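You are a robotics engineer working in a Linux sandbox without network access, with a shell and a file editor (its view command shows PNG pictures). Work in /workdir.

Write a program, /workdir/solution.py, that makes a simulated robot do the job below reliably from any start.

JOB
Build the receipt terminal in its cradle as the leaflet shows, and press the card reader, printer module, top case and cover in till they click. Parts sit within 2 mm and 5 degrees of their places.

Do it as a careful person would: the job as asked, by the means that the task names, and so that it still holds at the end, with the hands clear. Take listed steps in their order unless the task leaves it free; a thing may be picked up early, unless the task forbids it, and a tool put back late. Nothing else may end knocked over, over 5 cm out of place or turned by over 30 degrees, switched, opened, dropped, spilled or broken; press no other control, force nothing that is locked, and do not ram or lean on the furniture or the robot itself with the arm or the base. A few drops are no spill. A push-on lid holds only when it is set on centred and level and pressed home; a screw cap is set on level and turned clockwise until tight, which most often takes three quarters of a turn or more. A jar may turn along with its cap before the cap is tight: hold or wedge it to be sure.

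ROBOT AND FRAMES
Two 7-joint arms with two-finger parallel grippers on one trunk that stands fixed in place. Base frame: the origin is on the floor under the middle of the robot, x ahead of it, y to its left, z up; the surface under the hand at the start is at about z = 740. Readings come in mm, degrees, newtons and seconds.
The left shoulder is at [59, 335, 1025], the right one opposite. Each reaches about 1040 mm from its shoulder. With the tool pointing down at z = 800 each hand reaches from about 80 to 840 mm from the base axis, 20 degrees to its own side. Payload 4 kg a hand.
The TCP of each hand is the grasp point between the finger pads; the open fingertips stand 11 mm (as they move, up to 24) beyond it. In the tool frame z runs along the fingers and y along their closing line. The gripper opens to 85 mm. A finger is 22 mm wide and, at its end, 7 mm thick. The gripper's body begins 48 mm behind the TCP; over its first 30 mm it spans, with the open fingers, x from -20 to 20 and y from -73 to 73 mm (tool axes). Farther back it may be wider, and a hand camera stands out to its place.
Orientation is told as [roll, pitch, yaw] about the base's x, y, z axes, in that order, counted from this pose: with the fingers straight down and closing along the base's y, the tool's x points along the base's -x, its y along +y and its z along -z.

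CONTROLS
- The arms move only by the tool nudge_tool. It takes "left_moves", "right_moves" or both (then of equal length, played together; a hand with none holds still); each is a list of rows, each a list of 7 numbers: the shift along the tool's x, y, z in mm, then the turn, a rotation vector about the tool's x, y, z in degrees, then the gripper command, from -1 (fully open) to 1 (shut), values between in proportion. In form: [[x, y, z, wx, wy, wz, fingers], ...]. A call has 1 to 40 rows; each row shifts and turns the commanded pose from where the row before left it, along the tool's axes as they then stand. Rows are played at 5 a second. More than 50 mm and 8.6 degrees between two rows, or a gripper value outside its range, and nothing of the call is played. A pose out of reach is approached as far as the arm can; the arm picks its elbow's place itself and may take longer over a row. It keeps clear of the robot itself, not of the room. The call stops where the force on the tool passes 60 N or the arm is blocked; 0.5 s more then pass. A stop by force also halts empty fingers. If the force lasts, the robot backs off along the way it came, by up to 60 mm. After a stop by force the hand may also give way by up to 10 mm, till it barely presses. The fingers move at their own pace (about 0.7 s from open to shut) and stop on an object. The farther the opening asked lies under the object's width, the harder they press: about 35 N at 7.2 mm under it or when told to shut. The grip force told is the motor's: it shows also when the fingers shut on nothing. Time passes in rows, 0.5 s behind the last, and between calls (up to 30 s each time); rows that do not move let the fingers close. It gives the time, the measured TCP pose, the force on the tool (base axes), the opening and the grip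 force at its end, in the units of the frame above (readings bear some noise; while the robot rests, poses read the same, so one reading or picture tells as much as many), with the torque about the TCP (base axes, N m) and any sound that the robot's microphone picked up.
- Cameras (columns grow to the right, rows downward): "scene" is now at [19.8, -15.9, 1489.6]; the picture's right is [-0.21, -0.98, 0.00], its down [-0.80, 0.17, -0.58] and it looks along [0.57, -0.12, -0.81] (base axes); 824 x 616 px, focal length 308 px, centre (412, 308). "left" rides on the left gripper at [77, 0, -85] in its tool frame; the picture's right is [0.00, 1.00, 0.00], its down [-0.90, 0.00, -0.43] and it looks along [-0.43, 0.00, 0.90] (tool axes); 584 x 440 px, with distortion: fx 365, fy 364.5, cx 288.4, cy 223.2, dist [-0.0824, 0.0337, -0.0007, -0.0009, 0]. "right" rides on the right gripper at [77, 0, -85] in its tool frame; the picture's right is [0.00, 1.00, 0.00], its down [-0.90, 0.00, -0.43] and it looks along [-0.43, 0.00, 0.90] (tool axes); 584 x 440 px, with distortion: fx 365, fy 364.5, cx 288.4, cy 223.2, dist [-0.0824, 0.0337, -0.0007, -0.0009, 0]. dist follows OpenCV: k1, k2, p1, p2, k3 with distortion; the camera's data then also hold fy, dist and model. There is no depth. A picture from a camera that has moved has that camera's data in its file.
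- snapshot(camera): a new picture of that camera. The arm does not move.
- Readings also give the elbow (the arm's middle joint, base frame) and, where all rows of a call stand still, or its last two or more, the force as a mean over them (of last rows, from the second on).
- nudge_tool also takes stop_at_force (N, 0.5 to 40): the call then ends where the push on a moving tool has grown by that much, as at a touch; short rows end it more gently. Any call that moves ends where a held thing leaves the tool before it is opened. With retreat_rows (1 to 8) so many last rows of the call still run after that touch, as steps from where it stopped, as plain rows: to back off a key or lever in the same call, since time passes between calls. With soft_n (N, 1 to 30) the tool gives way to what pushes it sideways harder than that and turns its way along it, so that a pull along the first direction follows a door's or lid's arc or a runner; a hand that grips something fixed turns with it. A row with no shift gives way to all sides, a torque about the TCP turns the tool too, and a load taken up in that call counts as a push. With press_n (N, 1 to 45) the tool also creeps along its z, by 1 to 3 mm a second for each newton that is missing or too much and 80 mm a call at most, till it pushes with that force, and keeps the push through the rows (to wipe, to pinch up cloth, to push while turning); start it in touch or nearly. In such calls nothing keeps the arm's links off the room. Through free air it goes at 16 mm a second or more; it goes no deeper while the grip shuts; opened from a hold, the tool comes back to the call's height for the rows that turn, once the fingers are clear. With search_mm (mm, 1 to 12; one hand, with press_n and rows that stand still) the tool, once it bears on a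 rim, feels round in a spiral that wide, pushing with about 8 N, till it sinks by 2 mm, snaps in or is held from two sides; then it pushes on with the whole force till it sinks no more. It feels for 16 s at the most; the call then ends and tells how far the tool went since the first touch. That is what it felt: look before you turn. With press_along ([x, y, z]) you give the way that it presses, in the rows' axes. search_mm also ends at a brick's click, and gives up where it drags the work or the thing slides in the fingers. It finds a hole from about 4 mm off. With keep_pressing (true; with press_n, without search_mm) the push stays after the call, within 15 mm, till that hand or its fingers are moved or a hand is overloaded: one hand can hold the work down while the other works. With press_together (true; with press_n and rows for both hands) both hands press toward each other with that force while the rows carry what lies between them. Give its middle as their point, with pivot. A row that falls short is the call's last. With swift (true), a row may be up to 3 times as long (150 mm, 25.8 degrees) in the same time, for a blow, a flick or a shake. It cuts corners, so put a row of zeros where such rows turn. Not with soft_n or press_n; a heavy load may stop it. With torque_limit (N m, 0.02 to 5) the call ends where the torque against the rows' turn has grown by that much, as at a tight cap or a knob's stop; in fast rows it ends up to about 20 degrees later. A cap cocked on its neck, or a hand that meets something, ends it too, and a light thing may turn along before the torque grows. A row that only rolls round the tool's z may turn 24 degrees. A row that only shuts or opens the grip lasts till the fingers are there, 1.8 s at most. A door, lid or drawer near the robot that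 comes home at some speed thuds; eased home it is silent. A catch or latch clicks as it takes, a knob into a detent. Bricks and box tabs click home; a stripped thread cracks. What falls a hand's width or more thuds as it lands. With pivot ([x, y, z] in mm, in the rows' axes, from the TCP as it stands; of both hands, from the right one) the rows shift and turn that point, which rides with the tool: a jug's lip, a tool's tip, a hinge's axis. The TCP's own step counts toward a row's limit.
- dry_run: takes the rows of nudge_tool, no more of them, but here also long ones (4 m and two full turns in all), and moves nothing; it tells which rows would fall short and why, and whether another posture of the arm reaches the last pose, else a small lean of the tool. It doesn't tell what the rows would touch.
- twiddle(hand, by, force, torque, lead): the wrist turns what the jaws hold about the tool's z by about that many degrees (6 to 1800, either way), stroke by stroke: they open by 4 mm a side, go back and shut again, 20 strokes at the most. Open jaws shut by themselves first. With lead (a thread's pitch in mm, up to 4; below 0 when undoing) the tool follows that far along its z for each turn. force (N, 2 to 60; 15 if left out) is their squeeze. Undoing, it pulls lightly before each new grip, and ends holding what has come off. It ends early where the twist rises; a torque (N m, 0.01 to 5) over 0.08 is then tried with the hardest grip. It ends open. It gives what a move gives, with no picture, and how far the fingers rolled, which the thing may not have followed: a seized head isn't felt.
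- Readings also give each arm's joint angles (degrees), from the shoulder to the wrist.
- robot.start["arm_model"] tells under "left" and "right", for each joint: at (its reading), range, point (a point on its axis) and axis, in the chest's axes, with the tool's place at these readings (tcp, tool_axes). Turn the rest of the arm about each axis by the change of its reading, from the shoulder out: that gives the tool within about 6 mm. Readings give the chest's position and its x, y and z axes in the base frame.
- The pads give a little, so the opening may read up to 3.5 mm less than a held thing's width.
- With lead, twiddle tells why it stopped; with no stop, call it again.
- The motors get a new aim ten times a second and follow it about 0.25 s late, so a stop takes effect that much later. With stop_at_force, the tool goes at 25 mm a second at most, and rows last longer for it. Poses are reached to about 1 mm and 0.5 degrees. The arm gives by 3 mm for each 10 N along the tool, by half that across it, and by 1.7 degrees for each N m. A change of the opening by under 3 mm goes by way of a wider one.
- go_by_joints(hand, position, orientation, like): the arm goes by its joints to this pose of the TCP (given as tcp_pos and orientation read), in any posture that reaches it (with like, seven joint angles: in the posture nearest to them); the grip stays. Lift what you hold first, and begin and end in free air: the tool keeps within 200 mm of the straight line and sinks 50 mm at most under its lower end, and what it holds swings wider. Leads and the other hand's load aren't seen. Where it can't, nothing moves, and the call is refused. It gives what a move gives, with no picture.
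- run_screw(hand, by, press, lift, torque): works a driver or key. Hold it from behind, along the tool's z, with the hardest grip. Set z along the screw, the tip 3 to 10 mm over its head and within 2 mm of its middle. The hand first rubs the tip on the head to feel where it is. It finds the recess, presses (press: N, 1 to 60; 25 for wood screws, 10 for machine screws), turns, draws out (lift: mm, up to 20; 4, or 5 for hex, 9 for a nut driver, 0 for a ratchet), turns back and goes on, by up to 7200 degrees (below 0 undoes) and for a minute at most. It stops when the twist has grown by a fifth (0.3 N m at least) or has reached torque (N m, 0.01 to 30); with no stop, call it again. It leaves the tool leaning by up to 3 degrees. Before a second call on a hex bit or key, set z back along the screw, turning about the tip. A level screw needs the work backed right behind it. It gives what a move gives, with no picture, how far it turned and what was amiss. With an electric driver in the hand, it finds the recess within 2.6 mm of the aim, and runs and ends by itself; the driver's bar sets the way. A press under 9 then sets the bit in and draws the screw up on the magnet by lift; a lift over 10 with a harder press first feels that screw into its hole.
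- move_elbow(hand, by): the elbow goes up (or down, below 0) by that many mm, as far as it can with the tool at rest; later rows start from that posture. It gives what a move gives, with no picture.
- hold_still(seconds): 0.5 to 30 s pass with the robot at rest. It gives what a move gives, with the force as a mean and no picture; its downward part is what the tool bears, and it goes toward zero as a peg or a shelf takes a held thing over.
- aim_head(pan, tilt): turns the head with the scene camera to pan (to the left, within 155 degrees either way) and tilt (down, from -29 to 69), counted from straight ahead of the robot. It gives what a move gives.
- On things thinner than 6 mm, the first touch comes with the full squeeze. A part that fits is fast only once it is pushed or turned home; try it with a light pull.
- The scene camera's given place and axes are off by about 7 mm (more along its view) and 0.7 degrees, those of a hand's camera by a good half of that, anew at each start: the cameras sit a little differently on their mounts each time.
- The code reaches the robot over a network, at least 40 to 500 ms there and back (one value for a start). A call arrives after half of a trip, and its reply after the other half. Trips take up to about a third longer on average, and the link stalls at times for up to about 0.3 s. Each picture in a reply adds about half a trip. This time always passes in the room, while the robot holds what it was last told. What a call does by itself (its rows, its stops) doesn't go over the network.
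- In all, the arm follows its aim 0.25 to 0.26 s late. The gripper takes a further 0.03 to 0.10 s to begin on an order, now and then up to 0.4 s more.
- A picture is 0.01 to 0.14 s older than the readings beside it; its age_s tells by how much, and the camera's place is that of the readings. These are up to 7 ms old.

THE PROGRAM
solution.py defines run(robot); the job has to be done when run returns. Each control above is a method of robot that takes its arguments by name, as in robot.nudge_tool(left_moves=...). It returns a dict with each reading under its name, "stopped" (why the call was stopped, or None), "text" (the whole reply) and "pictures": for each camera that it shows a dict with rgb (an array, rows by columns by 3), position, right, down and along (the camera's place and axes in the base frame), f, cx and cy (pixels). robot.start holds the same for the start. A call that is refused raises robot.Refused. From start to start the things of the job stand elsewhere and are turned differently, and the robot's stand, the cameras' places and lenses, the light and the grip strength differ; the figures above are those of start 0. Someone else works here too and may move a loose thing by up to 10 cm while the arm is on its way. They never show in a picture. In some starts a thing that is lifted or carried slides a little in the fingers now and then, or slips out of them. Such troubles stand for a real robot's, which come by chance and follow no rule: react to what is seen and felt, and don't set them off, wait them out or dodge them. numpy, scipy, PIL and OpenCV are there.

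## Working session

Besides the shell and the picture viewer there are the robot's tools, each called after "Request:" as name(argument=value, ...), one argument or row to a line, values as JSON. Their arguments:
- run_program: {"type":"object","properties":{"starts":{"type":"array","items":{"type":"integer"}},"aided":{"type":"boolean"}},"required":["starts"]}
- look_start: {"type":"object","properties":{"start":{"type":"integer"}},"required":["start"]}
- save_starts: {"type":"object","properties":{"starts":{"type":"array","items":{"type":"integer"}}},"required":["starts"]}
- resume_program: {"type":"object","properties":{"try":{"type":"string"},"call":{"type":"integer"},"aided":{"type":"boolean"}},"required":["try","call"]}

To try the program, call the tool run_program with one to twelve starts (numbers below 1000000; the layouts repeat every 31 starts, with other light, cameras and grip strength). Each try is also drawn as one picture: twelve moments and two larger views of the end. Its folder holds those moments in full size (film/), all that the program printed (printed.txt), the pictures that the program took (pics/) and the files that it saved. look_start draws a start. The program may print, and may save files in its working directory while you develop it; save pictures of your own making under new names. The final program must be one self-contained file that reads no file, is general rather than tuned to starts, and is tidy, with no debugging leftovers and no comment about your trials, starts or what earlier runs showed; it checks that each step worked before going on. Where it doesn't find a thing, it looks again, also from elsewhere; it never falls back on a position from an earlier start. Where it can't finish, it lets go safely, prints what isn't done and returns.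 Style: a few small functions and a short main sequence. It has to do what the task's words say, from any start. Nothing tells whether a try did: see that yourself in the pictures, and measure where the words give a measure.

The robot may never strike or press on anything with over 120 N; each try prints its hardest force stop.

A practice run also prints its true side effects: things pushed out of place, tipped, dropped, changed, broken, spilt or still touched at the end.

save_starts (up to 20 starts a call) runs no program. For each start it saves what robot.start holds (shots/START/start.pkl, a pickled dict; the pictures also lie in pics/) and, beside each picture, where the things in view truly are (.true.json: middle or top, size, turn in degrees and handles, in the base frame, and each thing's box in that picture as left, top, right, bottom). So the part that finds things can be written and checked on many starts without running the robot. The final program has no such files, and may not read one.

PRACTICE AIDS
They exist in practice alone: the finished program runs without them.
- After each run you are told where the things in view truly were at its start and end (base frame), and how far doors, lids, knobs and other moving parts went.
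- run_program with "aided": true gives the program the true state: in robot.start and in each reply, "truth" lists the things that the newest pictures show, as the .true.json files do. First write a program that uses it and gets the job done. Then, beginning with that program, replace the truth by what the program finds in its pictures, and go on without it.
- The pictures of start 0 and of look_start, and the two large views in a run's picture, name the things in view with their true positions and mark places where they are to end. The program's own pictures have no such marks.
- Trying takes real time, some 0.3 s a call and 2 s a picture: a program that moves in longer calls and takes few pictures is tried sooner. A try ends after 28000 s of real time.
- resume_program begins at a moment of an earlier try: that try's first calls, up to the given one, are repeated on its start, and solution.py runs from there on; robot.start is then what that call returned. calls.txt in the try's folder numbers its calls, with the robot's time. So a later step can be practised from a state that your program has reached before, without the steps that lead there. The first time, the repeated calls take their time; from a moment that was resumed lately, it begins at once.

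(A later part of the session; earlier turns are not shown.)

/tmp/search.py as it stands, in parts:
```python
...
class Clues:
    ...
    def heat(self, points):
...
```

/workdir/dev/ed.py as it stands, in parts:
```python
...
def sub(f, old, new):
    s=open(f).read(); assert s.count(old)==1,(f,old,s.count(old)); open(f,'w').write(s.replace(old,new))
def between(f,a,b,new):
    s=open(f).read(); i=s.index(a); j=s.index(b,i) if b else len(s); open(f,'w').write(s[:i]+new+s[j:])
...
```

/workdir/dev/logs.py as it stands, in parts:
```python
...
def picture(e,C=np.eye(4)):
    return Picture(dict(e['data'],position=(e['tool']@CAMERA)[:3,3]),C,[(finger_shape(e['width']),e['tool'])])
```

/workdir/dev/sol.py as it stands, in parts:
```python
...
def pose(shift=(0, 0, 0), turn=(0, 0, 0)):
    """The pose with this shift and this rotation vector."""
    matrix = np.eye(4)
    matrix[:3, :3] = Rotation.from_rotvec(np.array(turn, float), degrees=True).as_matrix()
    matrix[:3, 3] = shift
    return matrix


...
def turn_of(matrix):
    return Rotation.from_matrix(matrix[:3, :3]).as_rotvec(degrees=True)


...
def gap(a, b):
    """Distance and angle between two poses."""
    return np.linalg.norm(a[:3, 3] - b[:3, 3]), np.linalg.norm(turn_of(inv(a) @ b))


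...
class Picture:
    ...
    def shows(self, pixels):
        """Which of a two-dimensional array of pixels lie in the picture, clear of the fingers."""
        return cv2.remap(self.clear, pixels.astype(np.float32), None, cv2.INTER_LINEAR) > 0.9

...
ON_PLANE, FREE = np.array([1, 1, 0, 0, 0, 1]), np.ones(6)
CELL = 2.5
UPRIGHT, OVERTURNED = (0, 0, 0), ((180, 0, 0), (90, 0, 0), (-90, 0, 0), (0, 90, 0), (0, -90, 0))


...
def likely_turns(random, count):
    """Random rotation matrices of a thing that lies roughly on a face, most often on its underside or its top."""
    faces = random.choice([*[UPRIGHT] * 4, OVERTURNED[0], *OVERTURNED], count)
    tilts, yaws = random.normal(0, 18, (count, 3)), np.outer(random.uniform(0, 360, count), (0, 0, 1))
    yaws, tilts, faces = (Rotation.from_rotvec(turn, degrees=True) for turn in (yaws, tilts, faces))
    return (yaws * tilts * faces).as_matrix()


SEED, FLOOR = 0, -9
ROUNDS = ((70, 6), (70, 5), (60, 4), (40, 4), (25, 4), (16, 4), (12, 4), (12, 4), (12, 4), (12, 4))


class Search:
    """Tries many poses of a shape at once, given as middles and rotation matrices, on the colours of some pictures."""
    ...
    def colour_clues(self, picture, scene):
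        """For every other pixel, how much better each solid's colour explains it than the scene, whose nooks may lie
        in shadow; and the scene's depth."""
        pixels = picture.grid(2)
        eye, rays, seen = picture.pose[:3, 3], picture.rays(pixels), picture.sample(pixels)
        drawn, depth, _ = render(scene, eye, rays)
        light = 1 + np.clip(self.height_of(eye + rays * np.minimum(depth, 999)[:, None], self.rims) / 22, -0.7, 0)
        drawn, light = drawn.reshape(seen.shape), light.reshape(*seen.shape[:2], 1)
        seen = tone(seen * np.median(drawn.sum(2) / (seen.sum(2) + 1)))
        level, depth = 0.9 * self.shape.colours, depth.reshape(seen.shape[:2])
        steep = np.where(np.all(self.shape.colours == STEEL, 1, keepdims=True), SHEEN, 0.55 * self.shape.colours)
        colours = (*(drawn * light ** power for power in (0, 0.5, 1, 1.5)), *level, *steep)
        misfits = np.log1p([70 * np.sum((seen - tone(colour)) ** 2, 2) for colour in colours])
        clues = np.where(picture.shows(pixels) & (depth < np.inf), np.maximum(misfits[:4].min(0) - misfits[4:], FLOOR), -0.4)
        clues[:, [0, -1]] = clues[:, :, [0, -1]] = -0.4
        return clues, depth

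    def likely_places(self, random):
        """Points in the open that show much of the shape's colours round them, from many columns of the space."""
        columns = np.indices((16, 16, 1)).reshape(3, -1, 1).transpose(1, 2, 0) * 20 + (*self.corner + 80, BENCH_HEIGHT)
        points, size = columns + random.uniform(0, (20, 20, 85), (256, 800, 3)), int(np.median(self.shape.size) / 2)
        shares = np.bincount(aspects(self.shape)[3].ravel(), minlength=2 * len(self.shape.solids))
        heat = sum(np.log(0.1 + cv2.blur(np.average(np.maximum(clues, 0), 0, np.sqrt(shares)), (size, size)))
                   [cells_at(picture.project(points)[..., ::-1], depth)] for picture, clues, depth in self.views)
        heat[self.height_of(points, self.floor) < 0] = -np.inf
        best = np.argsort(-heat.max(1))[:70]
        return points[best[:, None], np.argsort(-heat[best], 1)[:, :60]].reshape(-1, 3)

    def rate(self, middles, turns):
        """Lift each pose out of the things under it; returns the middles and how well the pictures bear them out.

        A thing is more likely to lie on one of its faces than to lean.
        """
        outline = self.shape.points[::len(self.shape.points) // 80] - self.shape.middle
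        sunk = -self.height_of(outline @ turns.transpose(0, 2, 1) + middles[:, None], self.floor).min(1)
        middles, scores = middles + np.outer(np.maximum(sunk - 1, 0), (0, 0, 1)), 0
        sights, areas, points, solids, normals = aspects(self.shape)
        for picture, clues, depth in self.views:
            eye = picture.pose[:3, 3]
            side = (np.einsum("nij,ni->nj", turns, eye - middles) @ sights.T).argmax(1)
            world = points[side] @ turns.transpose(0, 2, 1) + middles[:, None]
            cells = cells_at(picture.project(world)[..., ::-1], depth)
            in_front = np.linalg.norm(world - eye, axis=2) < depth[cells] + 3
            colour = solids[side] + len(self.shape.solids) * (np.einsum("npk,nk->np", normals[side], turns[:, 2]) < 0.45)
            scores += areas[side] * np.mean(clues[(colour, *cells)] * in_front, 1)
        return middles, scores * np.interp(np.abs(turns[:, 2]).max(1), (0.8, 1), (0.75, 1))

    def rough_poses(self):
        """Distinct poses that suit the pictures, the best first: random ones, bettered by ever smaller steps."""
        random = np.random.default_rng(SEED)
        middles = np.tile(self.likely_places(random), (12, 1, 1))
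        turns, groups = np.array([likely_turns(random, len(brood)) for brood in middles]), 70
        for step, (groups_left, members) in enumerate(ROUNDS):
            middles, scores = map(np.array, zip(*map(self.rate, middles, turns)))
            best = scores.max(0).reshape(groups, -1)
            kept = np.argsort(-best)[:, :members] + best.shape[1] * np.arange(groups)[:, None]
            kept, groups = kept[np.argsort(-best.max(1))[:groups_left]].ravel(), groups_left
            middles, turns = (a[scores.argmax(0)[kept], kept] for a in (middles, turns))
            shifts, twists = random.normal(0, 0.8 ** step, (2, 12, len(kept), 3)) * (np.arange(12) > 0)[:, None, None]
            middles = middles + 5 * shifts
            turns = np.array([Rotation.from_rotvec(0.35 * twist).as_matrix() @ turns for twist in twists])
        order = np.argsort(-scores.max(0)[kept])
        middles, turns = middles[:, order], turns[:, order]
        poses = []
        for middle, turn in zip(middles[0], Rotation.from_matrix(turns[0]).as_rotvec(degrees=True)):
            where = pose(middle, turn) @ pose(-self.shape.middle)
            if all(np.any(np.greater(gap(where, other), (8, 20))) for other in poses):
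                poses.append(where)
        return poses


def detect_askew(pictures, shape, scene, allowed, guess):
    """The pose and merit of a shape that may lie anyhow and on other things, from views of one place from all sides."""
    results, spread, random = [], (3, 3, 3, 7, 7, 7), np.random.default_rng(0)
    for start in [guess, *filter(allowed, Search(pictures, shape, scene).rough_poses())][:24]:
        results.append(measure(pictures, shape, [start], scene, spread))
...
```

```bash
cd /workdir; cat dev/p6_handle.py; cat dev/build.sh dev/final.sh dev/spy.py dev/offroll.py dev/ed.py
```

```text
# ---------------------------------------------------------------- handling

class Load:
    """A part in a hand; held is its pose in the tool's axes."""

    def __init__(self, bench, part, plan):
        self.bench, self.part, self.hand, self.grip = bench, part, plan.hand, plan.grip
        pictures, scene = [self.hand.look()], bench.scene(part.shape)
        self.check_width()
        spread = 1.5 * ON_PLANE if part.lies_flat() else 3 * FREE
        where, support = fit(pictures, part.shape, part.where, scene, spread)
        if support < 0.38 or gap(where, part.where)[0] > 2.7 * spread[0]:
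            raise Trouble(f"the {part.name} does not lie in the fingers as it should")
        self.held = self.taken = inv(self.hand.tool) @ where
        self.markings = Markings(pictures[0], part.shape, where)
        self.bias = inv(fit(pictures, part.shape, where, scene, FREE)[0]) @ where

    def check_width(self):
        if not self.hand.holds_something() or abs(self.hand.width - self.grip.width) > 4:
            raise Trouble(f"the {self.part.name} is not in the fingers")

    def where(self):
        return self.hand.tool @ self.held

    def tool_for(self, where):
        return where @ inv(self.held)

    def credit(self, picture, where, support):
        """How credible this pose is, by its edges and markings; a part does not slide upward."""
        rise = where[2, 3] - (self.hand.tool @ self.taken)[2, 3]
        return support + self.markings.match(picture, where) - 0.06 * max(rise - 1, 0)

    def recheck(self):
        """Look whether the part has slid in the fingers; tells whether it can be made out."""
        picture, shape, scene = self.hand.look(), self.part.shape, self.bench.scene(self.part.shape)
        where = self.where()
        fits = [fit([picture], shape, where, scene, spread) for spread in (FREE, (4, 4, 4, 6, 6, 2))]
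        seen, support = max(((seen @ self.bias, support) for seen, support in fits),
                            key=lambda result: self.credit(picture, *result))
        note("in hand", six(inv(where) @ seen), round(support, 2))
        if support < 0.35:
            return False
        shift, turn = gap(seen, where)
        slid = where[2, 3] - seen[2, 3] > 1.2 or shift > 2.6 or turn > 3.2
        fits = [fit([picture], shape, start, scene, 0.7 * ON_PLANE) for start in (where, seen)[:1 + slid]]
        self.held = inv(self.hand.tool) @ max(fits, key=lambda result: self.credit(picture, *result))[0]
        note("   held", six(inv(where) @ self.where()), np.round([self.credit(picture, *result) for result in fits], 2))
        return True

    def carry(self, goal, stop, spare=0):
        """Lift the part over the other things and bring it down to this height over the goal; tells if it touches."""
        shape, height = self.part.shape, self.bench.carry_height(self.part) + spare
        self.hand.move(raised(self.hand.aim, max(height - shape.lowest(self.where()), 0)), step=15)
        self.bench.travel(self.hand, self.tool_for(raised(goal, max(height - shape.lowest(goal), stop))))
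        self.check_width()
        return self.hand.creep(self.tool_for(raised(goal, stop)), force=4, step=4)

    def release(self, away):
        """Open the fingers as far as there is room, so that they catch on nothing, and leave in this direction."""
        hand, things = self.hand, self.bench.scene(self.part.shape)[1:]
        self.part.where, hand.load = self.where(), None
        play = max((6, 3.5), key=lambda play: min(clearance(hand.tool, round(hand.width + play), things), 1))
        hand.grip(hand.width + play)
        hand.move(pose(45 * np.array(away)) @ hand.aim, step=8)


def pick(bench, part, plan):
    """Look at the part from straight above, go down on it with care and take it."""
    hand, grip, shape, scene = plan.hand, plan.grip, part.shape, bench.scene(part.shape)
    lift = bench.carry_height(part) - shape.lowest(part.where) + min(tilt_of(part.where), 30)
    hand.opening = min(grip.width + 24, 85)
    part.missed.append(grip)
    bench.travel(hand, raised(part.where @ plan.tool, lift))
    spread, spare = (3 * ON_PLANE, 6) if part.lies_flat() else (0.7 * FREE, 25)
    where, support = fit([hand.look()], shape, part.where, scene, spread)
    if support < 0.4:
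        raise Trouble(f"the {part.name} is not where it was")
    part.where, grasp = where, where @ plan.tool
    play = max((10, 7, 4), key=lambda play: min(clearance(grasp, grip.width + play, scene[1:]), play / 2 - 3))
    hand.opening = min(grip.width + play, 85)
    start = where @ pose(np.multiply(grip.up, ((shape.corners - grip.tips) @ grip.up).max() + spare)) @ plan.tool
    hand.move(start, step=20)
    if play < 10:
        hand.trim(start, 0.6)
    if hand.creep(grasp, 6) and hand.tool[2, 3] > grasp[2, 3] + 2.5:
        raise Trouble(f"the fingers met something at the {part.name}")
    hand.trim(grasp, 0.9)
    hand.grip(grip.width - 7.5)
    hand.load = Load(bench, part, plan)
    part.missed.pop()
    return hand.load


def put_down(load, place, spare=0):
    """Set the part down on the bench; spare is extra room under it on the way."""
    spare += min(tilt_of(load.where()) + tilt_of(place), 90) / 3
    load.carry(place, 14 + spare, spare)
    if load.recheck():
        load.hand.creep(load.tool_for(raised(place, 10)), force=3, step=3)
    load.hand.creep(load.tool_for(raised(place, -5)), force=2, step=1.5)
    load.release(-load.hand.tool[:3, 2])
    load.part.where = level_pose(load.part, load.part.where)


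def shove(bench, hand, tool, shift, force):
    """Set the shut fingertips down at this pose and push along the shift, with this force at most."""
    hand.opening = 0
    bench.travel(hand, raised(tool, 55))
    if not hand.creep(tool, force=4, step=3):
        hand.creep(pose(shift) @ tool, force, step=1.5)
    hand.move(pose(-3 * unit(shift)) @ hand.aim, raised(pose(-3 * unit(shift)) @ hand.aim, 55), step=10)


def draw_near(bench, part):
    """Where no grip fits, rake the part toward the robot."""
    shape, options = part.shape, []
    middle, corners = apply(part.where, shape.middle), apply(part.where, shape.corners)
    for heading in range(90, 271, 15):
        way = bearing(heading)
        behind = np.r_[(middle + way * np.min((corners - middle) @ way))[:2], corners[:, 2].min() + 2]
        cost, *stroke = shove_plan(bench, behind, heading, 55, bench.scene()[1:])
        room = min(other.clearance(apply(inv(where) @ pose(length * way) @ part.where, shape.points))
                   for other, where in bench.scene(shape)[1:] + bench.backdrop() for length in (25, 50, 75))
        distance = np.linalg.norm(middle + 60 * way - stroke[0].shoulder)
        options.append((cost + distance / 2 + 5 * max(12 - room, 0), stroke, way))
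    cost, stroke, way = min(options, key=lambda option: option[0])
    if cost == np.inf:
        raise Stuck(f"the {part.name} is out of reach")
    note("## shove", round(cost), way.round(2), lean_of(stroke[1]).round())
    shove(bench, *stroke, force=18)
    part.where = pose(60 * way) @ part.where


def lower_in(load, seat):
    """Lower the part to its landing; where it catches, line it up anew, and then try a little to each side."""
    hand, part = load.hand, load.part
    aim, limit = (1, 2.5) if part.clicks_in_grip() else (-2.5, 1.8)
    caught = load.carry(seat @ part.landing, part.entry + 5)
    rings = [r * bearing(angle + 45 * (r - 1)) for r in (1, 2) for angle in (180, 0, 90, 270)]
    for shift in [(0, 0, 0), (0, 0, 0), *rings]:
        if caught:
            hand.move(raised(hand.tool, 3), step=5)
        load.check_width()
        if not load.recheck():
            raise Trouble(f"the {part.name} cannot be made out in the fingers")
        landing = pose(shift) @ seat @ part.landing
        height = load.where()[2, 3] - landing[2, 3] - 0.5 if caught else part.entry + 2
        if height > part.entry + 8:
            break
        hand.trim(load.tool_for(flat(part.slant * min(height / 16, 1), 0, height) @ landing), 0.45)
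        hand.creep(load.tool_for(raised(landing, aim)), force=4, step=1)
        caught = load.where()[2, 3] - landing[2, 3] > limit
        note("lowered", part.name, np.round(shift[:2], 1), six(inv(seat @ part.landing) @ load.where()), load.bench.clicks() > 0)
        if load.bench.clicks() > 0 or hand.holds_something() and not caught:
            return
    raise Trouble(f"the {part.name} catches on its way in")


def push_till_click(bench, hand, clicks):
    for depth in (6, 14):
        if bench.clicks() < clicks:
            hand.push(depth)
            note("pushed", six(hand.tool), bench.clicks() >= clicks)


def seat_part(load, seat):
    lower_in(load, seat)
    if load.part.clicks_in_grip():
        push_till_click(load.bench, load.hand, 1)
    if load.part.shape is ROLL:
        load.hand.trim(load.tool_for(raised(seat @ load.part.landing, 2)), 0.45)
    load.release((0, 0, 1))


def press_home(bench, part, plan):
    """Press on the part with the shut fingertips until it clicks."""
    hand, clicks = plan.hand, bench.clicks() + 1
    touch = plan.goal @ pose((part.press[0], 0, part.press[1]), turn_of(plan.tool)) @ flat(0, 0, -tip_reach(0))
    hand.opening = 0
    bench.travel(hand, raised(touch, 45))
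    hand.move(raised(touch, 24), step=10)
    hand.creep(raised(touch, -3), force=3, step=1.5)
    note("fingertips", six(inv(touch) @ hand.tool), bench.clicks() >= clicks)
    if hand.tool[2, 3] < touch[2, 3] + 9:
        push_till_click(bench, hand, clicks)
    hand.move(raised(hand.aim, 45), step=10)


def nearest_seat(bench, part):
    return min(bench.seats(part), key=lambda seat: gap(seat, part.where)[1])


def near_seat(bench, part, above=0, aside=2):
    """Whether the part lies in its place, or up to so much over or beside it."""
    offset = inv(nearest_seat(bench, part)) @ part.where
    x, y, z = apply(offset, part.shape.middle) - part.shape.middle
    return np.hypot(x, y) < aside and -2 < z < 2 + above and np.linalg.norm(turn_of(offset)) < 4 + 2 * above


def centre_roll(bench, part):
    """The roll has play along its axis: close the fingertips to its length round the top of its place."""
    seat, grip = bench.seats(part)[0], part.grips[1]
    plan = best_plan(bench, part, seat, [grip], [(seat, 0)], False)
    hand, tool = plan.hand, seat @ plan.tool
    note("## centre", round(plan.cost), plan.grip, lean_of(tool))
    hand.opening = grip.width + 11
    bench.travel(hand, raised(tool, 45))
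    hand.move(raised(tool, 8), step=10)
    hand.trim(raised(tool, 8), 0.45)
    hand.creep(tool, force=3, step=1)
    hand.trim(tool, 0.45)
    hand.grip(grip.width - 0.5)
    hand.grip(grip.width + 8)
    hand.move(raised(hand.aim, 45), step=10)


def look_into_case(bench, hand, point):
    """Pictures of this point of the case, which is measured anew; an end that rides on the cradle is nudged back in."""
    pictures, scene = bench.views(hand, point, (20, 140), 230), bench.scene(CASE)
    case, support = fit(pictures, CASE, bench.case, scene, 0.6 * ON_PLANE)
    tilted, better = fit(pictures, CASE, raised(bench.cradle, 2), scene, (2, 2, 4, 2.5, 2, 1))
    if better > support + 0.14:
        end = np.sign(tilted[2, 0])
        for x, y, heading in ((105 * end, 0, 90 + 90 * end), (85 * end, 43, -90), (85 * end, -43, 90)):
            cost, *stroke = shove_plan(bench, apply(bench.cradle, (x, y, 23.5)), heading, -7, scene[1:])
            if cost < 150:
                shove(bench, *stroke, force=6)
        raise Trouble("the case had ridden up on the cradle")
    if support > 0.4 and gap(case, bench.cradle)[0] < 2.5:
        bench.case = case
    return pictures


def inspect(bench, hand, part):
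    """Tell whether the part sits in its place."""
    part.where = nearest_seat(bench, part)
    pictures = look_into_case(bench, hand, apply(part.where, (0, 0, part.shape.top)))
    seat = nearest_seat(bench, part)
    part.where, support = fit(pictures, part.shape, seat, bench.scene(part.shape), 1.5 * FREE)
    note("inspect", part.name, six(inv(seat) @ part.where), round(support, 2), "case", six(inv(bench.cradle) @ bench.case))
    return support > 0.4 and near_seat(bench, part)


def free_hands(bench):
    """Leave both hands empty and above the things; what one still carries is set down on a free spot."""
    for hand in bench.hands:
        hand.settle()
        load, hand.aim = hand.load, hand.tool
        if load and hand.holds_something():
            spare = 0 if abs(hand.width - load.grip.width) < 2 and load.recheck() else 50
            place = min(free_places(bench, load.part), key=lambda place: gap(place, load.where())[1] / 10
                        + awkwardness(bench, hand, load.grip.width, load.tool_for(place), 60))
            put_down(load, place, spare)
        elif load:
            load.part.where, hand.load = load.where(), None
        if hand.holds_something():
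            hand.grip(hand.width + 10)
        if hand.aim[2, 3] < 840:
            hand.move(raised(hand.aim, 850 - hand.aim[2, 3]), step=10)


def confirm_last(bench, hand):
    """After a mishap, see that the case and the loose part put in last still sit, and put them back if not."""
    bench.shaken, last = False, next((part for part in bench.parts[::-1] if part.seated), None)
    if last is None or last.press:
        look_into_case(bench, hand, apply(bench.case, (0, 0, 20)))
    elif not inspect(bench, hand, last):
        last.seated = False
        install(bench, last)


def refasten(bench):
    """If a catch has been heard to let go, see to the parts that have clicked before until it takes again."""
    for part in [part for part in bench.parts[::-1] if part.seated and part.press]:
        if bench.clicks() < 0:
            plan = seating_plan(bench, part, nearest_seat(bench, part))
            if inspect(bench, plan.hand, part):
                press_home(bench, part, plan)
            else:
                part.seated = False
                install(bench, part)
    if bench.clicks() < 0:
        raise Trouble("a part has come loose and does not click again")


def attempt(bench, part):
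    """One try at getting the part from where it is to its place, or to a spot from which that will go."""
    refasten(bench)
    locate(bench, part)
    margins = (4, 2.8) if part.press else (0, 4.5) if part.shape is ROLL else ()
    if part.doubts < 2 + (part.shape is ROLL) and near_seat(bench, part, *margins) or part.press and bench.clicks() > 0:
        plan = seating_plan(bench, part, nearest_seat(bench, part))
        note("## in place", part.name)
    else:
        plan, part.doubts = choose_plan(bench, part), 0
        if plan.cost == np.inf:
            note("## draw near", part.name)
            draw_near(bench, part)
            return False
        note("## plan", part.name, plan.hand.side, round(plan.cost), "Grip", np.round(plan.grip.tips, 1), plan.grip.axis, lean_of(part.where @ plan.tool).round(), lean_of(plan.goal @ plan.tool).round(), "seat" if plan.seats else six(plan.goal))
        if plan.seats and bench.shaken:
            confirm_last(bench, plan.hand)
        load = pick(bench, part, plan)
        if not plan.seats:
            put_down(load, plan.goal)
            return False
        seat_part(load, plan.goal)
    part.doubts += 1
    if part.press and bench.clicks() < 1:
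        press_home(bench, part, plan)
    in_place = inspect(bench, plan.hand, part)
    if part.shape is ROLL and near_seat(bench, part, *margins) and not near_seat(bench, part, aside=1.4):
        centre_roll(bench, part)
        in_place = inspect(bench, plan.hand, part)
    if not (bench.clicks() > 0 if part.press else in_place):
        raise Trouble(f"the {part.name} does not sit in its place")
    return True


def install(bench, part):
    """Get the part into its place, starting afresh after each thing that goes wrong."""
    for count in range(12):
        try:
            if count:
                free_hands(bench)
            part.seated = attempt(bench, part)
        except Trouble as trouble:
            print(f"Starting again: {trouble}.")
            bench.shaken = True
        if part.seated:
            return
    raise Stuck(f"the {part.name} did not go in")


def run(robot):
    bench = Bench(robot)
    try:
        get_bearings(bench)
        for part in bench.parts:
            install(bench, part)
        print("The terminal is built.")
    except Exception as trouble:
        note(traceback.format_exc())
        print(f"Stopped: {trouble}. Not done: {', '.join(part.name for part in bench.parts if not part.seated)}.")
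    try:
        free_hands(bench)
        for hand in bench.hands:
            hand.park()
    except (Trouble, robot.Refused) as trouble:
        print(f"The hands are not parked: {trouble}.")
#!/bin/bash
cd /workdir; cat dev/p[0-9]_*.py > dev/sol.py; cat dev/sol.py "$@" > solution.py
#!/bin/bash
cd /workdir; cat dev/p[0-9]_*.py | grep -v '^ *note(' > ${1:-solution.py}


# ======== development harness
import pickle, time, traceback
np.set_printoptions(suppress=True, linewidth=220)
TRUE={'green battery':'battery','main board':'board','keypad':'keypad','display':'display','small paper roll':'roll','card reader':'reader','terminal printer module':'printer','top case':'top case','printer cover':'cover','bottom case':'cradle'}
NAMES={id(v):k for k,v in list(globals().items()) if isinstance(v,Shape)}
LOG=dict(calls=[],pics=[],fits=[],truth={},first={});TR=[]
def six(T): return np.r_[T[:3,3],turn_of(T)].round(2)
def tpose(t): return flat(*t['centre'][:2],740 if t['name']=='bottom case' else t['foot_top_z'][0],t.get('yaw',0)+90)
def note(*a): TR.append(' '.join(str(x) for x in a))
_print=print
def print(*a): _print(*a);note('##',*a)
class Spy:
    def __init__(s,r): s.r=r;s.start=r.start;s.Refused=r.Refused;s.n=0;s.side='left';s.see(r.start)
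    def see(s,r):
        for t in r.get('truth') or []:
            if t['name'] in TRUE: LOG['truth'][TRUE[t['name']]]=t;LOG['first'].setdefault(TRUE[t['name']],t)
    def __getattr__(s,name):
        def call(**k):
            r=getattr(s.r,name)(**k);s.n+=1;s.see(r)
            s.side='left' if 'left_moves' in k else 'right' if 'right_moves' in k else k.get('hand',s.side)
            d=s.side;o={a:b for a,b in k.items() if not a.endswith('_moves')}
            if name=='snapshot': s.truth=r.get('truth')
            elif name!='hold_still' or k['seconds']!=0.5:
                st=r.get('stopped') or ''
                note(s.n,d[0],len(k.get(d+'_moves',[])) or name,*[f'{a[:6]}={b}' for a,b in o.items()],*r.get(d+'_tcp_pos',[]),'|',*r.get(d+'_orientation',[]),'F',*r.get(d+'_force',[]),'w',r.get(d+'_grip_width'),'FORCE' if 'as was asked' in st else st,r.get('heard',''))
                if 'press_n' in k or name=='dry_run': note('   ',[l for l in r['text'].split('\n') if not l.startswith(('left','right','chest','head','t:'))])
            s.last=r;LOG['calls'].append((name,k,{a:b for a,b in r.items() if a not in('pictures','text','truth')}))
            return r
        return call
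_look=Hand.look
def look(h):
    p=_look(h);p.no=len(LOG['pics']);d=h.robot.last['pictures'][h.side]
    LOG['pics'].append(dict(side=h.side,data=dict(d,rgb=cv2.imencode('.png',d['rgb'])[1]),tool=h.tool,width=h.width,C=h.correction,call=h.robot.n,truth=h.robot.truth,force=h.reply.get(h.side+'_mean force')))
    note(h.robot.n,'pic',p.no,h.side,h.tool[:3,3].round(1),'F',h.reply.get(h.side+'_mean force'));return p
Hand.look=look
_fit=fit
def fit(pictures,shape,where,scene,spread,*a,**k):
    W,s=_fit(pictures,shape,where,scene,spread,*a,**k);picture=pictures[0]
    if not QUIET:
        LOG['fits'].append(dict(pic=picture.no,shape=NAMES[id(shape)],start=where,where=W,support=s,spread=spread,scene=[(NAMES[id(a)],b) for a,b in scene]))
        note('   fit',len(LOG['fits'])-1,'pic',picture.no,NAMES[id(shape)],six(inv(where)@W),'s',round(s,2))
    return W,s
QUIET=[]
def quiet(name):
    f=globals().get(name)
    def g(*a,**k):
        QUIET.append(1)
        try: return f(*a,**k)
        finally: QUIET.pop()
    if f: globals()[name]=g
quiet('calibrate');quiet('detect');quiet('detect_askew')
_askew=detect_askew
def detect_askew(pictures,shape,scene,*a):
    t=time.time();W,m=_askew(pictures,shape,scene,*a)
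    note('   askewno',len(LOG.get('askew',[])),'pics',pictures[0].no)
    LOG.setdefault('askew',[]).append(dict(pics=[p.no for p in pictures],shape=NAMES[id(shape)],scene=[(NAMES[id(a)],b) for a,b in scene],where=W,merit=m,time=time.time()-t))
    return W,m
main=run
def run(robot):
    try: main(Spy(robot))
    except Exception: print(traceback.format_exc()[-900:])
    pickle.dump(LOG,open('log.pkl','wb'));open('trace.txt','w').write('\n'.join(TR)+'\n')


# ======== development: let the roll go off centre
_release=Load.release
def release(load,away):
    if load.part.shape is ROLL and load.where()[2,3]>750:
        s=1 if int(abs(load.hand.tool[0,3])*10)%2 else -1
        load.hand.trim(flat(0,2.3*s,0)@load.hand.tool,.3);note('## OFF',s)
    _release(load,away)
Load.release=release
import glob
def sub(f, old, new):
    s=open(f).read(); assert s.count(old)==1,(f,old,s.count(old)); open(f,'w').write(s.replace(old,new))
def between(f,a,b,new):
    s=open(f).read(); i=s.index(a); j=s.index(b,i) if b else len(s); open(f,'w').write(s[:i]+new+s[j:])
p1,p2,p3,p4,p5,p6=[glob.glob(f'/workdir/dev/p{k}_*.py')[0] for k in range(1,7)]
```

```bash
cd /workdir; cat > /tmp/e.py <<'EOF'
from ed import *
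sub(p4,'''SEED, FLOOR = 0, -9
ROUNDS = ((70, 6), (70, 5), (60, 4), (40, 4), (25, 4), (16, 4), (12, 4), (12, 4), (12, 4), (12, 4))


''','')
sub(p4,'''CELL = 2.5
''','''CELL = 2.5
SURVIVORS = ((70, 6), (70, 5), (60, 4), (40, 4), (25, 4), (16, 4), *[(12, 4)] * 4)    # families, and poses of each
''')
sub(p4,'''        clues = np.where(picture.shows(pixels) & (depth < np.inf), np.maximum(misfits[:4].min(0) - misfits[4:], FLOOR), -0.4)
''','''        clues = np.where(picture.shows(pixels) & (depth < np.inf), misfits[:4].min(0) - misfits[4:], -0.4)
''')
sub(p4,'''        """Points in the open that show much of the shape's colours round them, from many columns of the space."""''',
'''        """Points in the open that show much of the shape's colours round them: a family for each upright column."""''')
sub(p4,'''[:70]
        return points[best[:, None], np.argsort(-heat[best], 1)[:, :60]].reshape(-1, 3)''','''[:SURVIVORS[0][0]]
        return points[best[:, None], np.argsort(-heat[best], 1)[:, :60]]''')
sub(p4,'''            colour = solids[side] + len(self.shape.solids) * (np.einsum("npk,nk->np", normals[side], turns[:, 2]) < 0.45)
            scores += areas[side] * np.mean(clues[(colour, *cells)] * in_front, 1)''','''            steep = np.einsum("npk,nk->np", normals[side], turns[:, 2]) < 0.45
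            scores += areas[side] * np.mean(clues[(solids[side] + len(self.shape.solids) * steep, *cells)] * in_front, 1)''')
between(p4,'    def rough_poses(self):','def detect_askew','''    def rough_poses(self):
        """Distinct poses that suit the pictures, the best first.

        In each round every pose gives way to the best of twelve variants, which differ less and less, and only the
        best poses of the best families are kept.
        """
        random = np.random.default_rng(0)
        places = self.likely_places(random)
        middles, families = np.tile(places.reshape(-1, 3), (12, 1, 1)), len(places)
        turns = np.array([likely_turns(random, len(variants)) for variants in middles])
        for step, (remaining, members) in enumerate(SURVIVORS):
            middles, scores = map(np.array, zip(*map(self.rate, middles, turns)))
            best = scores.max(0).reshape(families, -1)
            kept = np.argsort(-best)[:, :members] + best.shape[1] * np.arange(families)[:, None]
            kept, families = kept[np.argsort(-best.max(1))[:remaining]].ravel(), remaining
            middles, turns = (a[scores.argmax(0)[kept], kept] for a in (middles, turns))
            shifts, twists = random.normal(0, 0.8 ** step, (2, 12, len(kept), 3)) * (np.arange(12) > 0)[:, None, None]
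            middles = middles + 5 * shifts
            turns = np.array([Rotation.from_rotvec(0.35 * twist).as_matrix() @ turns for twist in twists])
        poses = []
        for k in np.argsort(-scores.max(0)[kept]):
            where = pose(middles[0, k], turn_of(turns[0, k])) @ pose(-self.shape.middle)
            if all(np.any(np.greater(gap(where, other), (8, 20))) for other in poses):
                poses.append(where)
        return poses


''')
EOF
PYTHONPATH=dev python /tmp/e.py; bash dev/final.sh /tmp/fin.py; python dev/lint.py /tmp/fin.py; bash dev/build.sh dev/spy.py dev/offroll.py; cat dev/t_askew.py
```

```text
long 870 121 scores += areas[side] * np.mean(clues[(solids[side] + len(se
big find_edges 30
big fit 26
big attempt 29
unused def run
undefined set() lines 1598
import sys,os; os.environ['OMP_NUM_THREADS']='1';os.environ['OPENBLAS_NUM_THREADS']='1';sys.path.insert(0,'/workdir/dev');sys.path.insert(0,'/tmp')
from show import *
from multiprocessing import Pool
cv2.setNumThreads(1)
C=pickle.load(open('/workdir/dev/askew_cases.pkl','rb'))
if os.environ.get('SHADE'): sol.SHADE=float(os.environ['SHADE'])
def one(c):
    f=c['f'];scene=[(getattr(sol,a),b) for a,b in f['scene']];sh=getattr(sol,f['shape'])
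    scene=[(BENCH,scene[1][1])]+[s for s in scene[1:] if s[0] not in(LEAFLET,WALL)]+[(LEAFLET,scene[1][1]),(WALL,scene[1][1])]
    P=[picture(e,e['C']) for e in c['es']];t=time.time()
    W,m=detect_askew(P,sh,scene,lambda w:True,flat(400,400,740))
    txt=f"{c['name']} {f['shape'][:5]} vis{c['vis']} {time.time()-t:.0f}s m {m:.2f} d {np.linalg.norm(apply(W,sh.middle)-c['t']):.1f} up {W[2,:3].round(2)}"
    return txt,overlay(P[1],sh,W,scene,200,None,c['name'],True)
sel=[c for c in C if (len(sys.argv)<2 and c['name'] not in('14.6:6','14.6:7') or c['name'] in sys.argv[1:])];ims=[]
for txt,im in Pool(2).imap(one,sel): print(txt,flush=True);ims.append(im)
sheet(ims,'/workdir/v/a.png',8)
```

```bash
cd /workdir; cat > /tmp/e.py <<'EOF'
from ed import *
sub(p4,'''            scores += areas[side] * np.mean(clues[(solids[side] + len(self.shape.solids) * steep, *cells)] * in_front, 1)''',
'''            colour = solids[side] + len(self.shape.solids) * steep
            scores += areas[side] * np.mean(clues[(colour, *cells)] * in_front, 1)''')
EOF
PYTHONPATH=dev python /tmp/e.py; bash dev/final.sh /tmp/fin.py; python dev/lint.py /tmp/fin.py; bash dev/build.sh dev/spy.py dev/offroll.py; timeout 560 python dev/t_askew.py > /tmp/new3.txt; paste -d'\n' /tmp/new2.txt /tmp/new3.txt | cut -c1-90
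```

```text
big find_edges 30
big fit 26
big attempt 29
unused def run
undefined set() lines 1599
14.11:0 READE vis4 18s m 0.85 d 0.5 up [0.01 0.01 1.  ]
14.11:0 READE vis4 16s m 0.85 d 0.5 up [0.01 0.01 1.  ]
14.11:1 BATTE vis4 27s m 0.70 d 0.5 up [ 0.05 -0.99  0.14]
14.11:1 BATTE vis4 23s m 0.70 d 0.3 up [-0.05  0.98  0.17]
14.6:0 READE vis4 18s m 0.82 d 0.9 up [0.01 0.   1.  ]
14.6:0 READE vis4 15s m 0.82 d 0.9 up [0.02 0.   1.  ]
15.11:0 READE vis4 19s m 0.80 d 1.2 up [-0.34  0.92 -0.21]
15.11:0 READE vis4 16s m 0.80 d 1.2 up [-0.34  0.92 -0.21]
15.18:0 READE vis4 19s m 0.88 d 1.0 up [0.1  0.2  0.97]
15.18:0 READE vis4 15s m 0.88 d 1.0 up [0.1  0.2  0.97]
15.18:1 BATTE vis4 18s m 0.84 d 0.8 up [-0.12  0.01  0.99]
15.18:1 BATTE vis4 16s m 0.84 d 0.8 up [-0.12  0.01  0.99]
15.18:3 BOARD vis4 21s m 0.73 d 1.0 up [0.05 0.   1.  ]
15.18:3 BOARD vis4 21s m 0.73 d 0.9 up [ 0.05 -0.    1.  ]
15.18:6 PRINT vis4 29s m 0.74 d 1.7 up [0.37 0.63 0.69]
15.18:6 PRINT vis4 37s m 0.74 d 1.7 up [0.37 0.63 0.68]
15.18:7 KEYPA vis4 20s m 0.83 d 0.6 up [ 0.01 -0.1   0.99]
15.18:7 KEYPA vis4 20s m 0.83 d 0.6 up [ 0.01 -0.1   0.99]
15.18:8 DISPL vis4 16s m 0.90 d 0.4 up [-0.01 -0.    1.  ]
15.18:8 DISPL vis4 15s m 0.90 d 0.4 up [0.01 0.   1.  ]
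15.18:10 DISPL vis3 17s m 0.92 d 0.2 up [ 0.   -0.01  1.  ]
15.18:10 DISPL vis3 15s m 0.92 d 0.2 up [ 0.   -0.01  1.  ]
15.6:0 READE vis4 28s m 0.67 d 1.0 up [-0.74  0.15  0.66]
15.6:0 READE vis4 26s m 0.67 d 1.0 up [-0.74  0.15  0.66]
15.6:1 BATTE vis4 17s m 0.82 d 0.7 up [-0.12 -0.01  0.99]
15.6:1 BATTE vis4 16s m 0.82 d 0.8 up [-0.12 -0.02  0.99]
15.6:2 BOARD vis4 23s m 0.78 d 1.1 up [-0.01  0.26  0.96]
15.6:2 BOARD vis4 22s m 0.78 d 1.1 up [-0.01  0.26  0.97]
15.6:3 PRINT vis4 25s m 0.75 d 0.7 up [-0.2   0.    0.98]
15.6:3 PRINT vis4 26s m 0.75 d 0.7 up [-0.2   0.    0.98]
15.6:4 KEYPA vis4 18s m 0.82 d 0.1 up [0.05 0.08 1.  ]
15.6:4 KEYPA vis4 20s m 0.80 d 0.1 up [0.05 0.08 1.  ]
15.6:5 DISPL vis4 13s m 0.84 d 0.8 up [-0.01 -0.    1.  ]
15.6:5 DISPL vis4 13s m 0.85 d 0.8 up [0.01 0.   1.  ]
15.6:6 DISPL vis4 18s m 0.82 d 0.9 up [0.01 0.1  1.  ]
15.6:6 DISPL vis4 18s m 0.82 d 0.9 up [0.01 0.1  1.  ]
15.6:9 TOP_C vis4 34s m 0.82 d 0.4 up [0.01 0.16 0.99]
15.6:9 TOP_C vis4 36s m 0.82 d 0.4 up [0.01 0.16 0.99]
15.6:11 ROLL vis4 17s m 0.90 d 0.8 up [-0.12  0.51 -0.85]
15.6:11 ROLL vis4 18s m 0.90 d 0.8 up [0.86 0.51 0.03]
15.9:0 READE vis4 23s m 0.61 d 0.8 up [-0.12  0.12 -0.99]
15.9:0 READE vis4 30s m 0.61 d 0.8 up [-0.12  0.12 -0.99]
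22.69:0 PRINT vis3 12s m 0.75 d 0.7 up [-0.  0.  1.]
22.69:0 PRINT vis3 15s m 0.75 d 0.8 up [-0.  0.  1.]
29.75:0 READE vis1 25s m 0.66 d 0.2 up [-0.01 -0.17 -0.99]
29.75:0 READE vis1 27s m 0.66 d 0.2 up [-0.01 -0.17 -0.99]
30.75:8 DISPL vis1 18s m 0.73 d 0.9 up [ 0.   -0.74  0.67]
30.75:8 DISPL vis1 18s m 0.73 d 0.9 up [-0.    0.74  0.67]
30.76:2 READE vis1 14s m 0.83 d 0.7 up [ 0.    1.   -0.01]
30.76:2 READE vis1 11s m 0.83 d 0.7 up [ 0.    1.   -0.01]
30.78:1 READE vis1 15s m 0.76 d 0.9 up [1.   0.01 0.01]
30.78:1 READE vis1 14s m 0.76 d 0.9 up [1.   0.01 0.01]
30.80:0 READE vis1 25s m 0.55 d 26.2 up [-0.11  0.15 -0.98]
30.80:0 READE vis1 25s m 0.52 d 0.3 up [ 0.01  0.01 -1.  ]
30.76:1 READE vis1 24s m 0.68 d 0.4 up [ 0.12  0.36 -0.93]
30.76:1 READE vis1 25s m 0.69 d 0.3 up [ 0.11  0.38 -0.92]
30.78:0 READE vis1 24s m 0.64 d 0.1 up [ 0.   -0.28 -0.96]
30.78:0 READE vis1 25s m 0.64 d 0.1 up [ 0.   -0.28 -0.96]
30.82:0 READE vis1 22s m 0.63 d 0.1 up [-0.09 -0.13 -0.99]
30.82:0 READE vis1 26s m 0.62 d 0.1 up [-0.09 -0.13 -0.99]
30.82:1 READE vis1 13s m 0.76 d 0.2 up [-1.   -0.    0.01]
30.82:1 READE vis1 13s m 0.74 d 0.2 up [-1.    0.    0.01]
31.82:1 READE vis1 15s m 0.83 d 0.8 up [0.01 0.   1.  ]
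31.82:1 READE vis1 16s m 0.83 d 0.8 up [ 0.01 -0.    1.  ]
31.82:3 READE vis1 15s m 0.00 d 445.6 up [0. 0. 1.]
31.82:3 READE vis1 16s m 0.84 d 1.0 up [0.01 0.   1.  ]


real	5m38.879s

user	9m59.951s

sys	0m54.536s
```

Request:
run_program(
  starts=[87,88,89,90,91,92],
)

```text
start 87: the program ran to its end; ended at 1178 s after 661 calls; force stops 0; side effects: none; picture: runs/032_start87/film.png
truly, at the start (base frame, mm): green battery middle [743.0, 119.0, 749.0], turned 1.0 degrees; main board middle [565.0, 175.0, 757.0], turned -88.0 degrees; keypad middle [571.0, -195.0, 746.0], turned 139.0 degrees; display middle [441.0, -197.0, 745.0], turned 53.0 degrees; small paper roll middle [605.0, 80.0, 755.0], turned -50.0 degrees; card reader middle [684.0, 65.0, 745.0], turned 57.0 degrees; terminal printer module middle [578.0, 301.0, 756.0], turned -118.0 degrees; top case middle [621.0, -338.0, 756.0], turned 76.0 degrees; printer cover middle [707.0, -167.0, 757.0], turned -83.0 degrees; board rest middle [565.0, 175.0, 747.0], turned 0.0 degrees; roll rest middle [700.0, 230.0, 744.0], turned 0.0 degrees; bottom case middle [595.0, -40.0, 765.0], turned -90.0 degrees
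truly, at the end (base frame, mm): keypad middle [527.0, -40.0, 782.0], turned -90.0 degrees; display middle [592.0, -40.0, 781.0], turned 90.0 degrees; small paper roll middle [672.0, -42.0, 770.0], turned -90.0 degrees; terminal printer module middle [664.0, -40.0, 767.0], turned -90.0 degrees; top case middle [559.0, -40.0, 786.0], turned -90.0 degrees; printer cover middle [664.0, -40.0, 788.0], turned -89.0 degrees; module nest middle [555.0, -575.0, 750.0], turned -86.0 degrees; board rest middle [565.0, 175.0, 747.0], turned 0.0 degrees; bare printer module middle [678.0, -620.0, 756.0], turned 82.0 degrees; roll rest middle [700.0, 230.0, 744.0], turned 0.0 degrees
Starting again: the printer module does not sit in its place.
Starting again: the printer module does not sit in its place.
Starting again: the display has slipped out.
The terminal is built.

start 88: the program ran to its end; ended at 1043 s after 468 calls; force stops 0; side effects: none; picture: runs/032_start88/film.png
truly, at the start (base frame, mm): green battery middle [561.0, -48.0, 749.0], turned 120.0 degrees; main board middle [606.0, 277.0, 757.0], turned -91.0 degrees; keypad middle [594.0, 180.0, 746.0], turned 33.0 degrees; display middle [673.0, -75.0, 745.0], turned -92.0 degrees; small paper roll middle [717.0, 402.0, 755.0], turned 159.0 degrees; card reader middle [378.0, 148.0, 745.0], turned 7.0 degrees; terminal printer module middle [776.0, 201.0, 756.0], turned 141.0 degrees; top case middle [505.0, -252.0, 756.0], turned 6.0 degrees; printer cover middle [699.0, -228.0, 757.0], turned -36.0 degrees; bottom case middle [645.0, 60.0, 765.0], turned -90.0 degrees; roll rest middle [750.0, 330.0, 744.0], turned 0.0 degrees; module nest middle [605.0, -475.0, 750.0],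 turned -86.0 degrees
truly, at the end (base frame, mm): keypad middle [576.0, 61.0, 782.0], turned -90.0 degrees; display middle [642.0, 61.0, 781.0], turned 90.0 degrees; small paper roll middle [723.0, 60.0, 770.0], turned 90.0 degrees; terminal printer module middle [714.0, 60.0, 767.0], turned -90.0 degrees; top case middle [609.0, 61.0, 786.0], turned -90.0 degrees; printer cover middle [714.0, 60.0, 788.0], turned -90.0 degrees; module nest middle [605.0, -475.0, 750.0], turned -86.0 degrees; board rest middle [606.0, 277.0, 747.0], turned -3.0 degrees; bare printer module middle [728.0, -520.0, 756.0], turned 82.0 degrees; roll rest middle [750.0, 330.0, 744.0], turned 0.0 degrees
Starting again: the top case is not in the fingers.
The terminal is built.

start 89: the program ran to its end; ended at 1424 s after 661 calls; force stops 0; side effects: none; picture: runs/032_start89/film.png
truly, at the start (base frame, mm): green battery middle [622.0, 276.0, 749.0], turned -125.0 degrees; main board middle [571.0, 166.0, 757.0], turned -79.0 degrees; keypad middle [368.0, 5.0, 746.0], turned 146.0 degrees; display middle [569.0, -177.0, 745.0], turned -124.0 degrees; small paper roll middle [402.0, 197.0, 755.0], turned 5.0 degrees; card reader middle [573.0, 81.0, 745.0], turned 31.0 degrees; terminal printer module middle [720.0, 95.0, 756.0], turned 5.0 degrees; top case middle [503.0, -329.0, 756.0], turned -104.0 degrees; printer cover middle [717.0, -158.0, 757.0], turned -126.0 degrees; bottom case middle [595.0, -40.0, 765.0], turned -90.0 degrees; board rest middle [571.0, 166.0, 747.0], turned 9.0 degrees; roll rest middle [700.0, 230.0, 744.0], turned 0.0 degrees
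truly, at the end (base frame, mm): keypad middle [528.0, -39.0, 782.0], turned -90.0 degrees; display middle [593.0, -39.0, 781.0], turned -90.0 degrees; small paper roll middle [673.0, -40.0, 770.0], turned 90.0 degrees; terminal printer module middle [665.0, -39.0, 767.0], turned -90.0 degrees; top case middle [560.0, -39.0, 786.0], turned -90.0 degrees; printer cover middle [665.0, -39.0, 788.0], turned -90.0 degrees; module nest middle [555.0, -575.0, 750.0], turned -86.0 degrees; board rest middle [571.0, 165.0, 747.0], turned 9.0 degrees; bare printer module middle [678.0, -620.0, 756.0], turned 82.0 degrees; roll rest middle [700.0, 230.0, 744.0], turned 0.0 degrees
Starting again: the display has slipped out.
Starting again: the fingers met something at the paper roll.
Starting again: the case had ridden up on the cradle.
Starting again: the case had ridden up on the cradle.
Starting again: the case had ridden up on the cradle.
Starting again: the case had ridden up on the cradle.
The terminal is built.

start 90: the program ran to its end; ended at 804 s after 459 calls; force stops 0; side effects: none; picture: runs/032_start90/film.png
truly, at the start (base frame, mm): green battery middle [682.0, 265.0, 749.0], turned -168.0 degrees; main board middle [651.0, 144.0, 757.0], turned -103.0 degrees; keypad middle [556.0, -170.0, 746.0], turned -107.0 degrees; display middle [426.0, -66.0, 745.0], turned 122.0 degrees; small paper roll middle [511.0, -42.0, 755.0], turned 145.0 degrees; card reader middle [471.0, 92.0, 745.0], turned -166.0 degrees; terminal printer module middle [809.0, 86.0, 756.0], turned 113.0 degrees; top case middle [690.0, -384.0, 756.0], turned -22.0 degrees; printer cover middle [723.0, -225.0, 757.0], turned -133.0 degrees; board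 rest middle [651.0, 144.0, 747.0], turned -15.0 degrees; bottom case middle [695.0, -40.0, 765.0], turned -90.0 degrees
truly, at the end (base frame, mm): green battery middle [678.0, -40.0, 760.0], turned -90.0 degrees; main board middle [659.0, -40.0, 773.0], turned -90.0 degrees; keypad middle [626.0, -40.0, 782.0], turned -90.0 degrees; display middle [691.0, -40.0, 781.0], turned -90.0 degrees; small paper roll middle [773.0, -39.0, 770.0], turned -90.0 degrees; card reader middle [617.0, -40.0, 756.0], turned -91.0 degrees; terminal printer module middle [764.0, -40.0, 767.0], turned -90.0 degrees; top case middle [659.0, -40.0, 786.0], turned -90.0 degrees; printer cover middle [764.0, -40.0, 788.0], turned -90.0 degrees; module nest middle [655.0, -575.0, 750.0], turned -86.0 degrees; board rest middle [651.0, 144.0, 747.0], turned -15.0 degrees
Starting again: the printer module is not where it was.
Starting again: the printer module is not in the fingers.
The terminal is built.

start 91: the program ran to its end; ended at 904 s after 485 calls; force stops 0; side effects: none; picture: runs/032_start91/film.png
truly, at the start (base frame, mm): green battery middle [690.0, 78.0, 749.0], turned -130.0 degrees; main board middle [571.0, 194.0, 757.0], turned -71.0 degrees; keypad middle [530.0, -152.0, 746.0], turned -86.0 degrees; display middle [515.0, -13.0, 745.0], turned 59.0 degrees; small paper roll middle [506.0, 97.0, 755.0], turned 145.0 degrees; card reader middle [645.0, -156.0, 745.0], turned 0.0 degrees; terminal printer module middle [662.0, 328.0, 756.0], turned 4.0 degrees; top case middle [659.0, -363.0, 756.0], turned -165.0 degrees; printer cover middle [768.0, -212.0, 757.0], turned -71.0 degrees; board rest middle [571.0, 194.0, 747.0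], turned 17.0 degrees; bottom case middle [695.0, -40.0, 765.0], turned -90.0 degrees; roll rest middle [800.0, 230.0, 744.0], turned 0.0 degrees
truly, at the end (base frame, mm): keypad middle [628.0, -39.0, 782.0], turned -90.0 degrees; display middle [692.0, -39.0, 781.0], turned -90.0 degrees; small paper roll middle [774.0, -38.0, 770.0], turned 90.0 degrees; top case middle [660.0, -39.0, 786.0], turned -90.0 degrees; printer cover middle [765.0, -39.0, 788.0], turned -90.0 degrees; module nest middle [655.0, -575.0, 750.0], turned -86.0 degrees; board rest middle [571.0, 194.0, 747.0], turned 17.0 degrees
Starting again: the card reader is not in the fingers.
The terminal is built.

start 92: the program ran to its end; ended at 727 s after 400 calls; force stops 0; side effects: none; picture: runs/032_start92/film.png
truly, at the start (base frame, mm): green battery middle [514.0, 217.0, 749.0], turned -179.0 degrees; main board middle [589.0, 119.0, 757.0], turned -81.0 degrees; keypad middle [395.0, -118.0, 746.0], turned -89.0 degrees; display middle [562.0, -480.0, 745.0], turned 172.0 degrees; small paper roll middle [642.0, 272.0, 755.0], turned -28.0 degrees; card reader middle [390.0, 23.0, 745.0], turned -119.0 degrees; terminal printer module middle [649.0, 27.0, 756.0], turned 3.0 degrees; top case middle [553.0, -349.0, 756.0], turned -88.0 degrees; printer cover middle [688.0, -268.0, 757.0], turned 96.0 degrees; bottom case middle [595.0, -90.0, 765.0], turned -90.0 degrees; board rest middle [589.0, 119.0, 747.0], turned 7.0 degrees
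truly, at the end (base frame, mm): keypad middle [527.0, -90.0, 782.0], turned -90.0 degrees; display middle [591.0, -90.0, 781.0], turned 90.0 degrees; small paper roll middle [673.0, -89.0, 770.0], turned 90.0 degrees; terminal printer module middle [664.0, -90.0, 767.0], turned -90.0 degrees; top case middle [559.0, -90.0, 786.0], turned -90.0 degrees; printer cover middle [664.0, -90.0, 788.0], turned -90.0 degrees; module nest middle [555.0, -625.0, 750.0], turned -86.0 degrees; bare printer module middle [678.0, -670.0, 756.0], turned 82.0 degrees; board rest middle [589.0, 119.0, 747.0], turned 7.0 degrees
Starting again: the fingers met something at the display.
The terminal is built.
```

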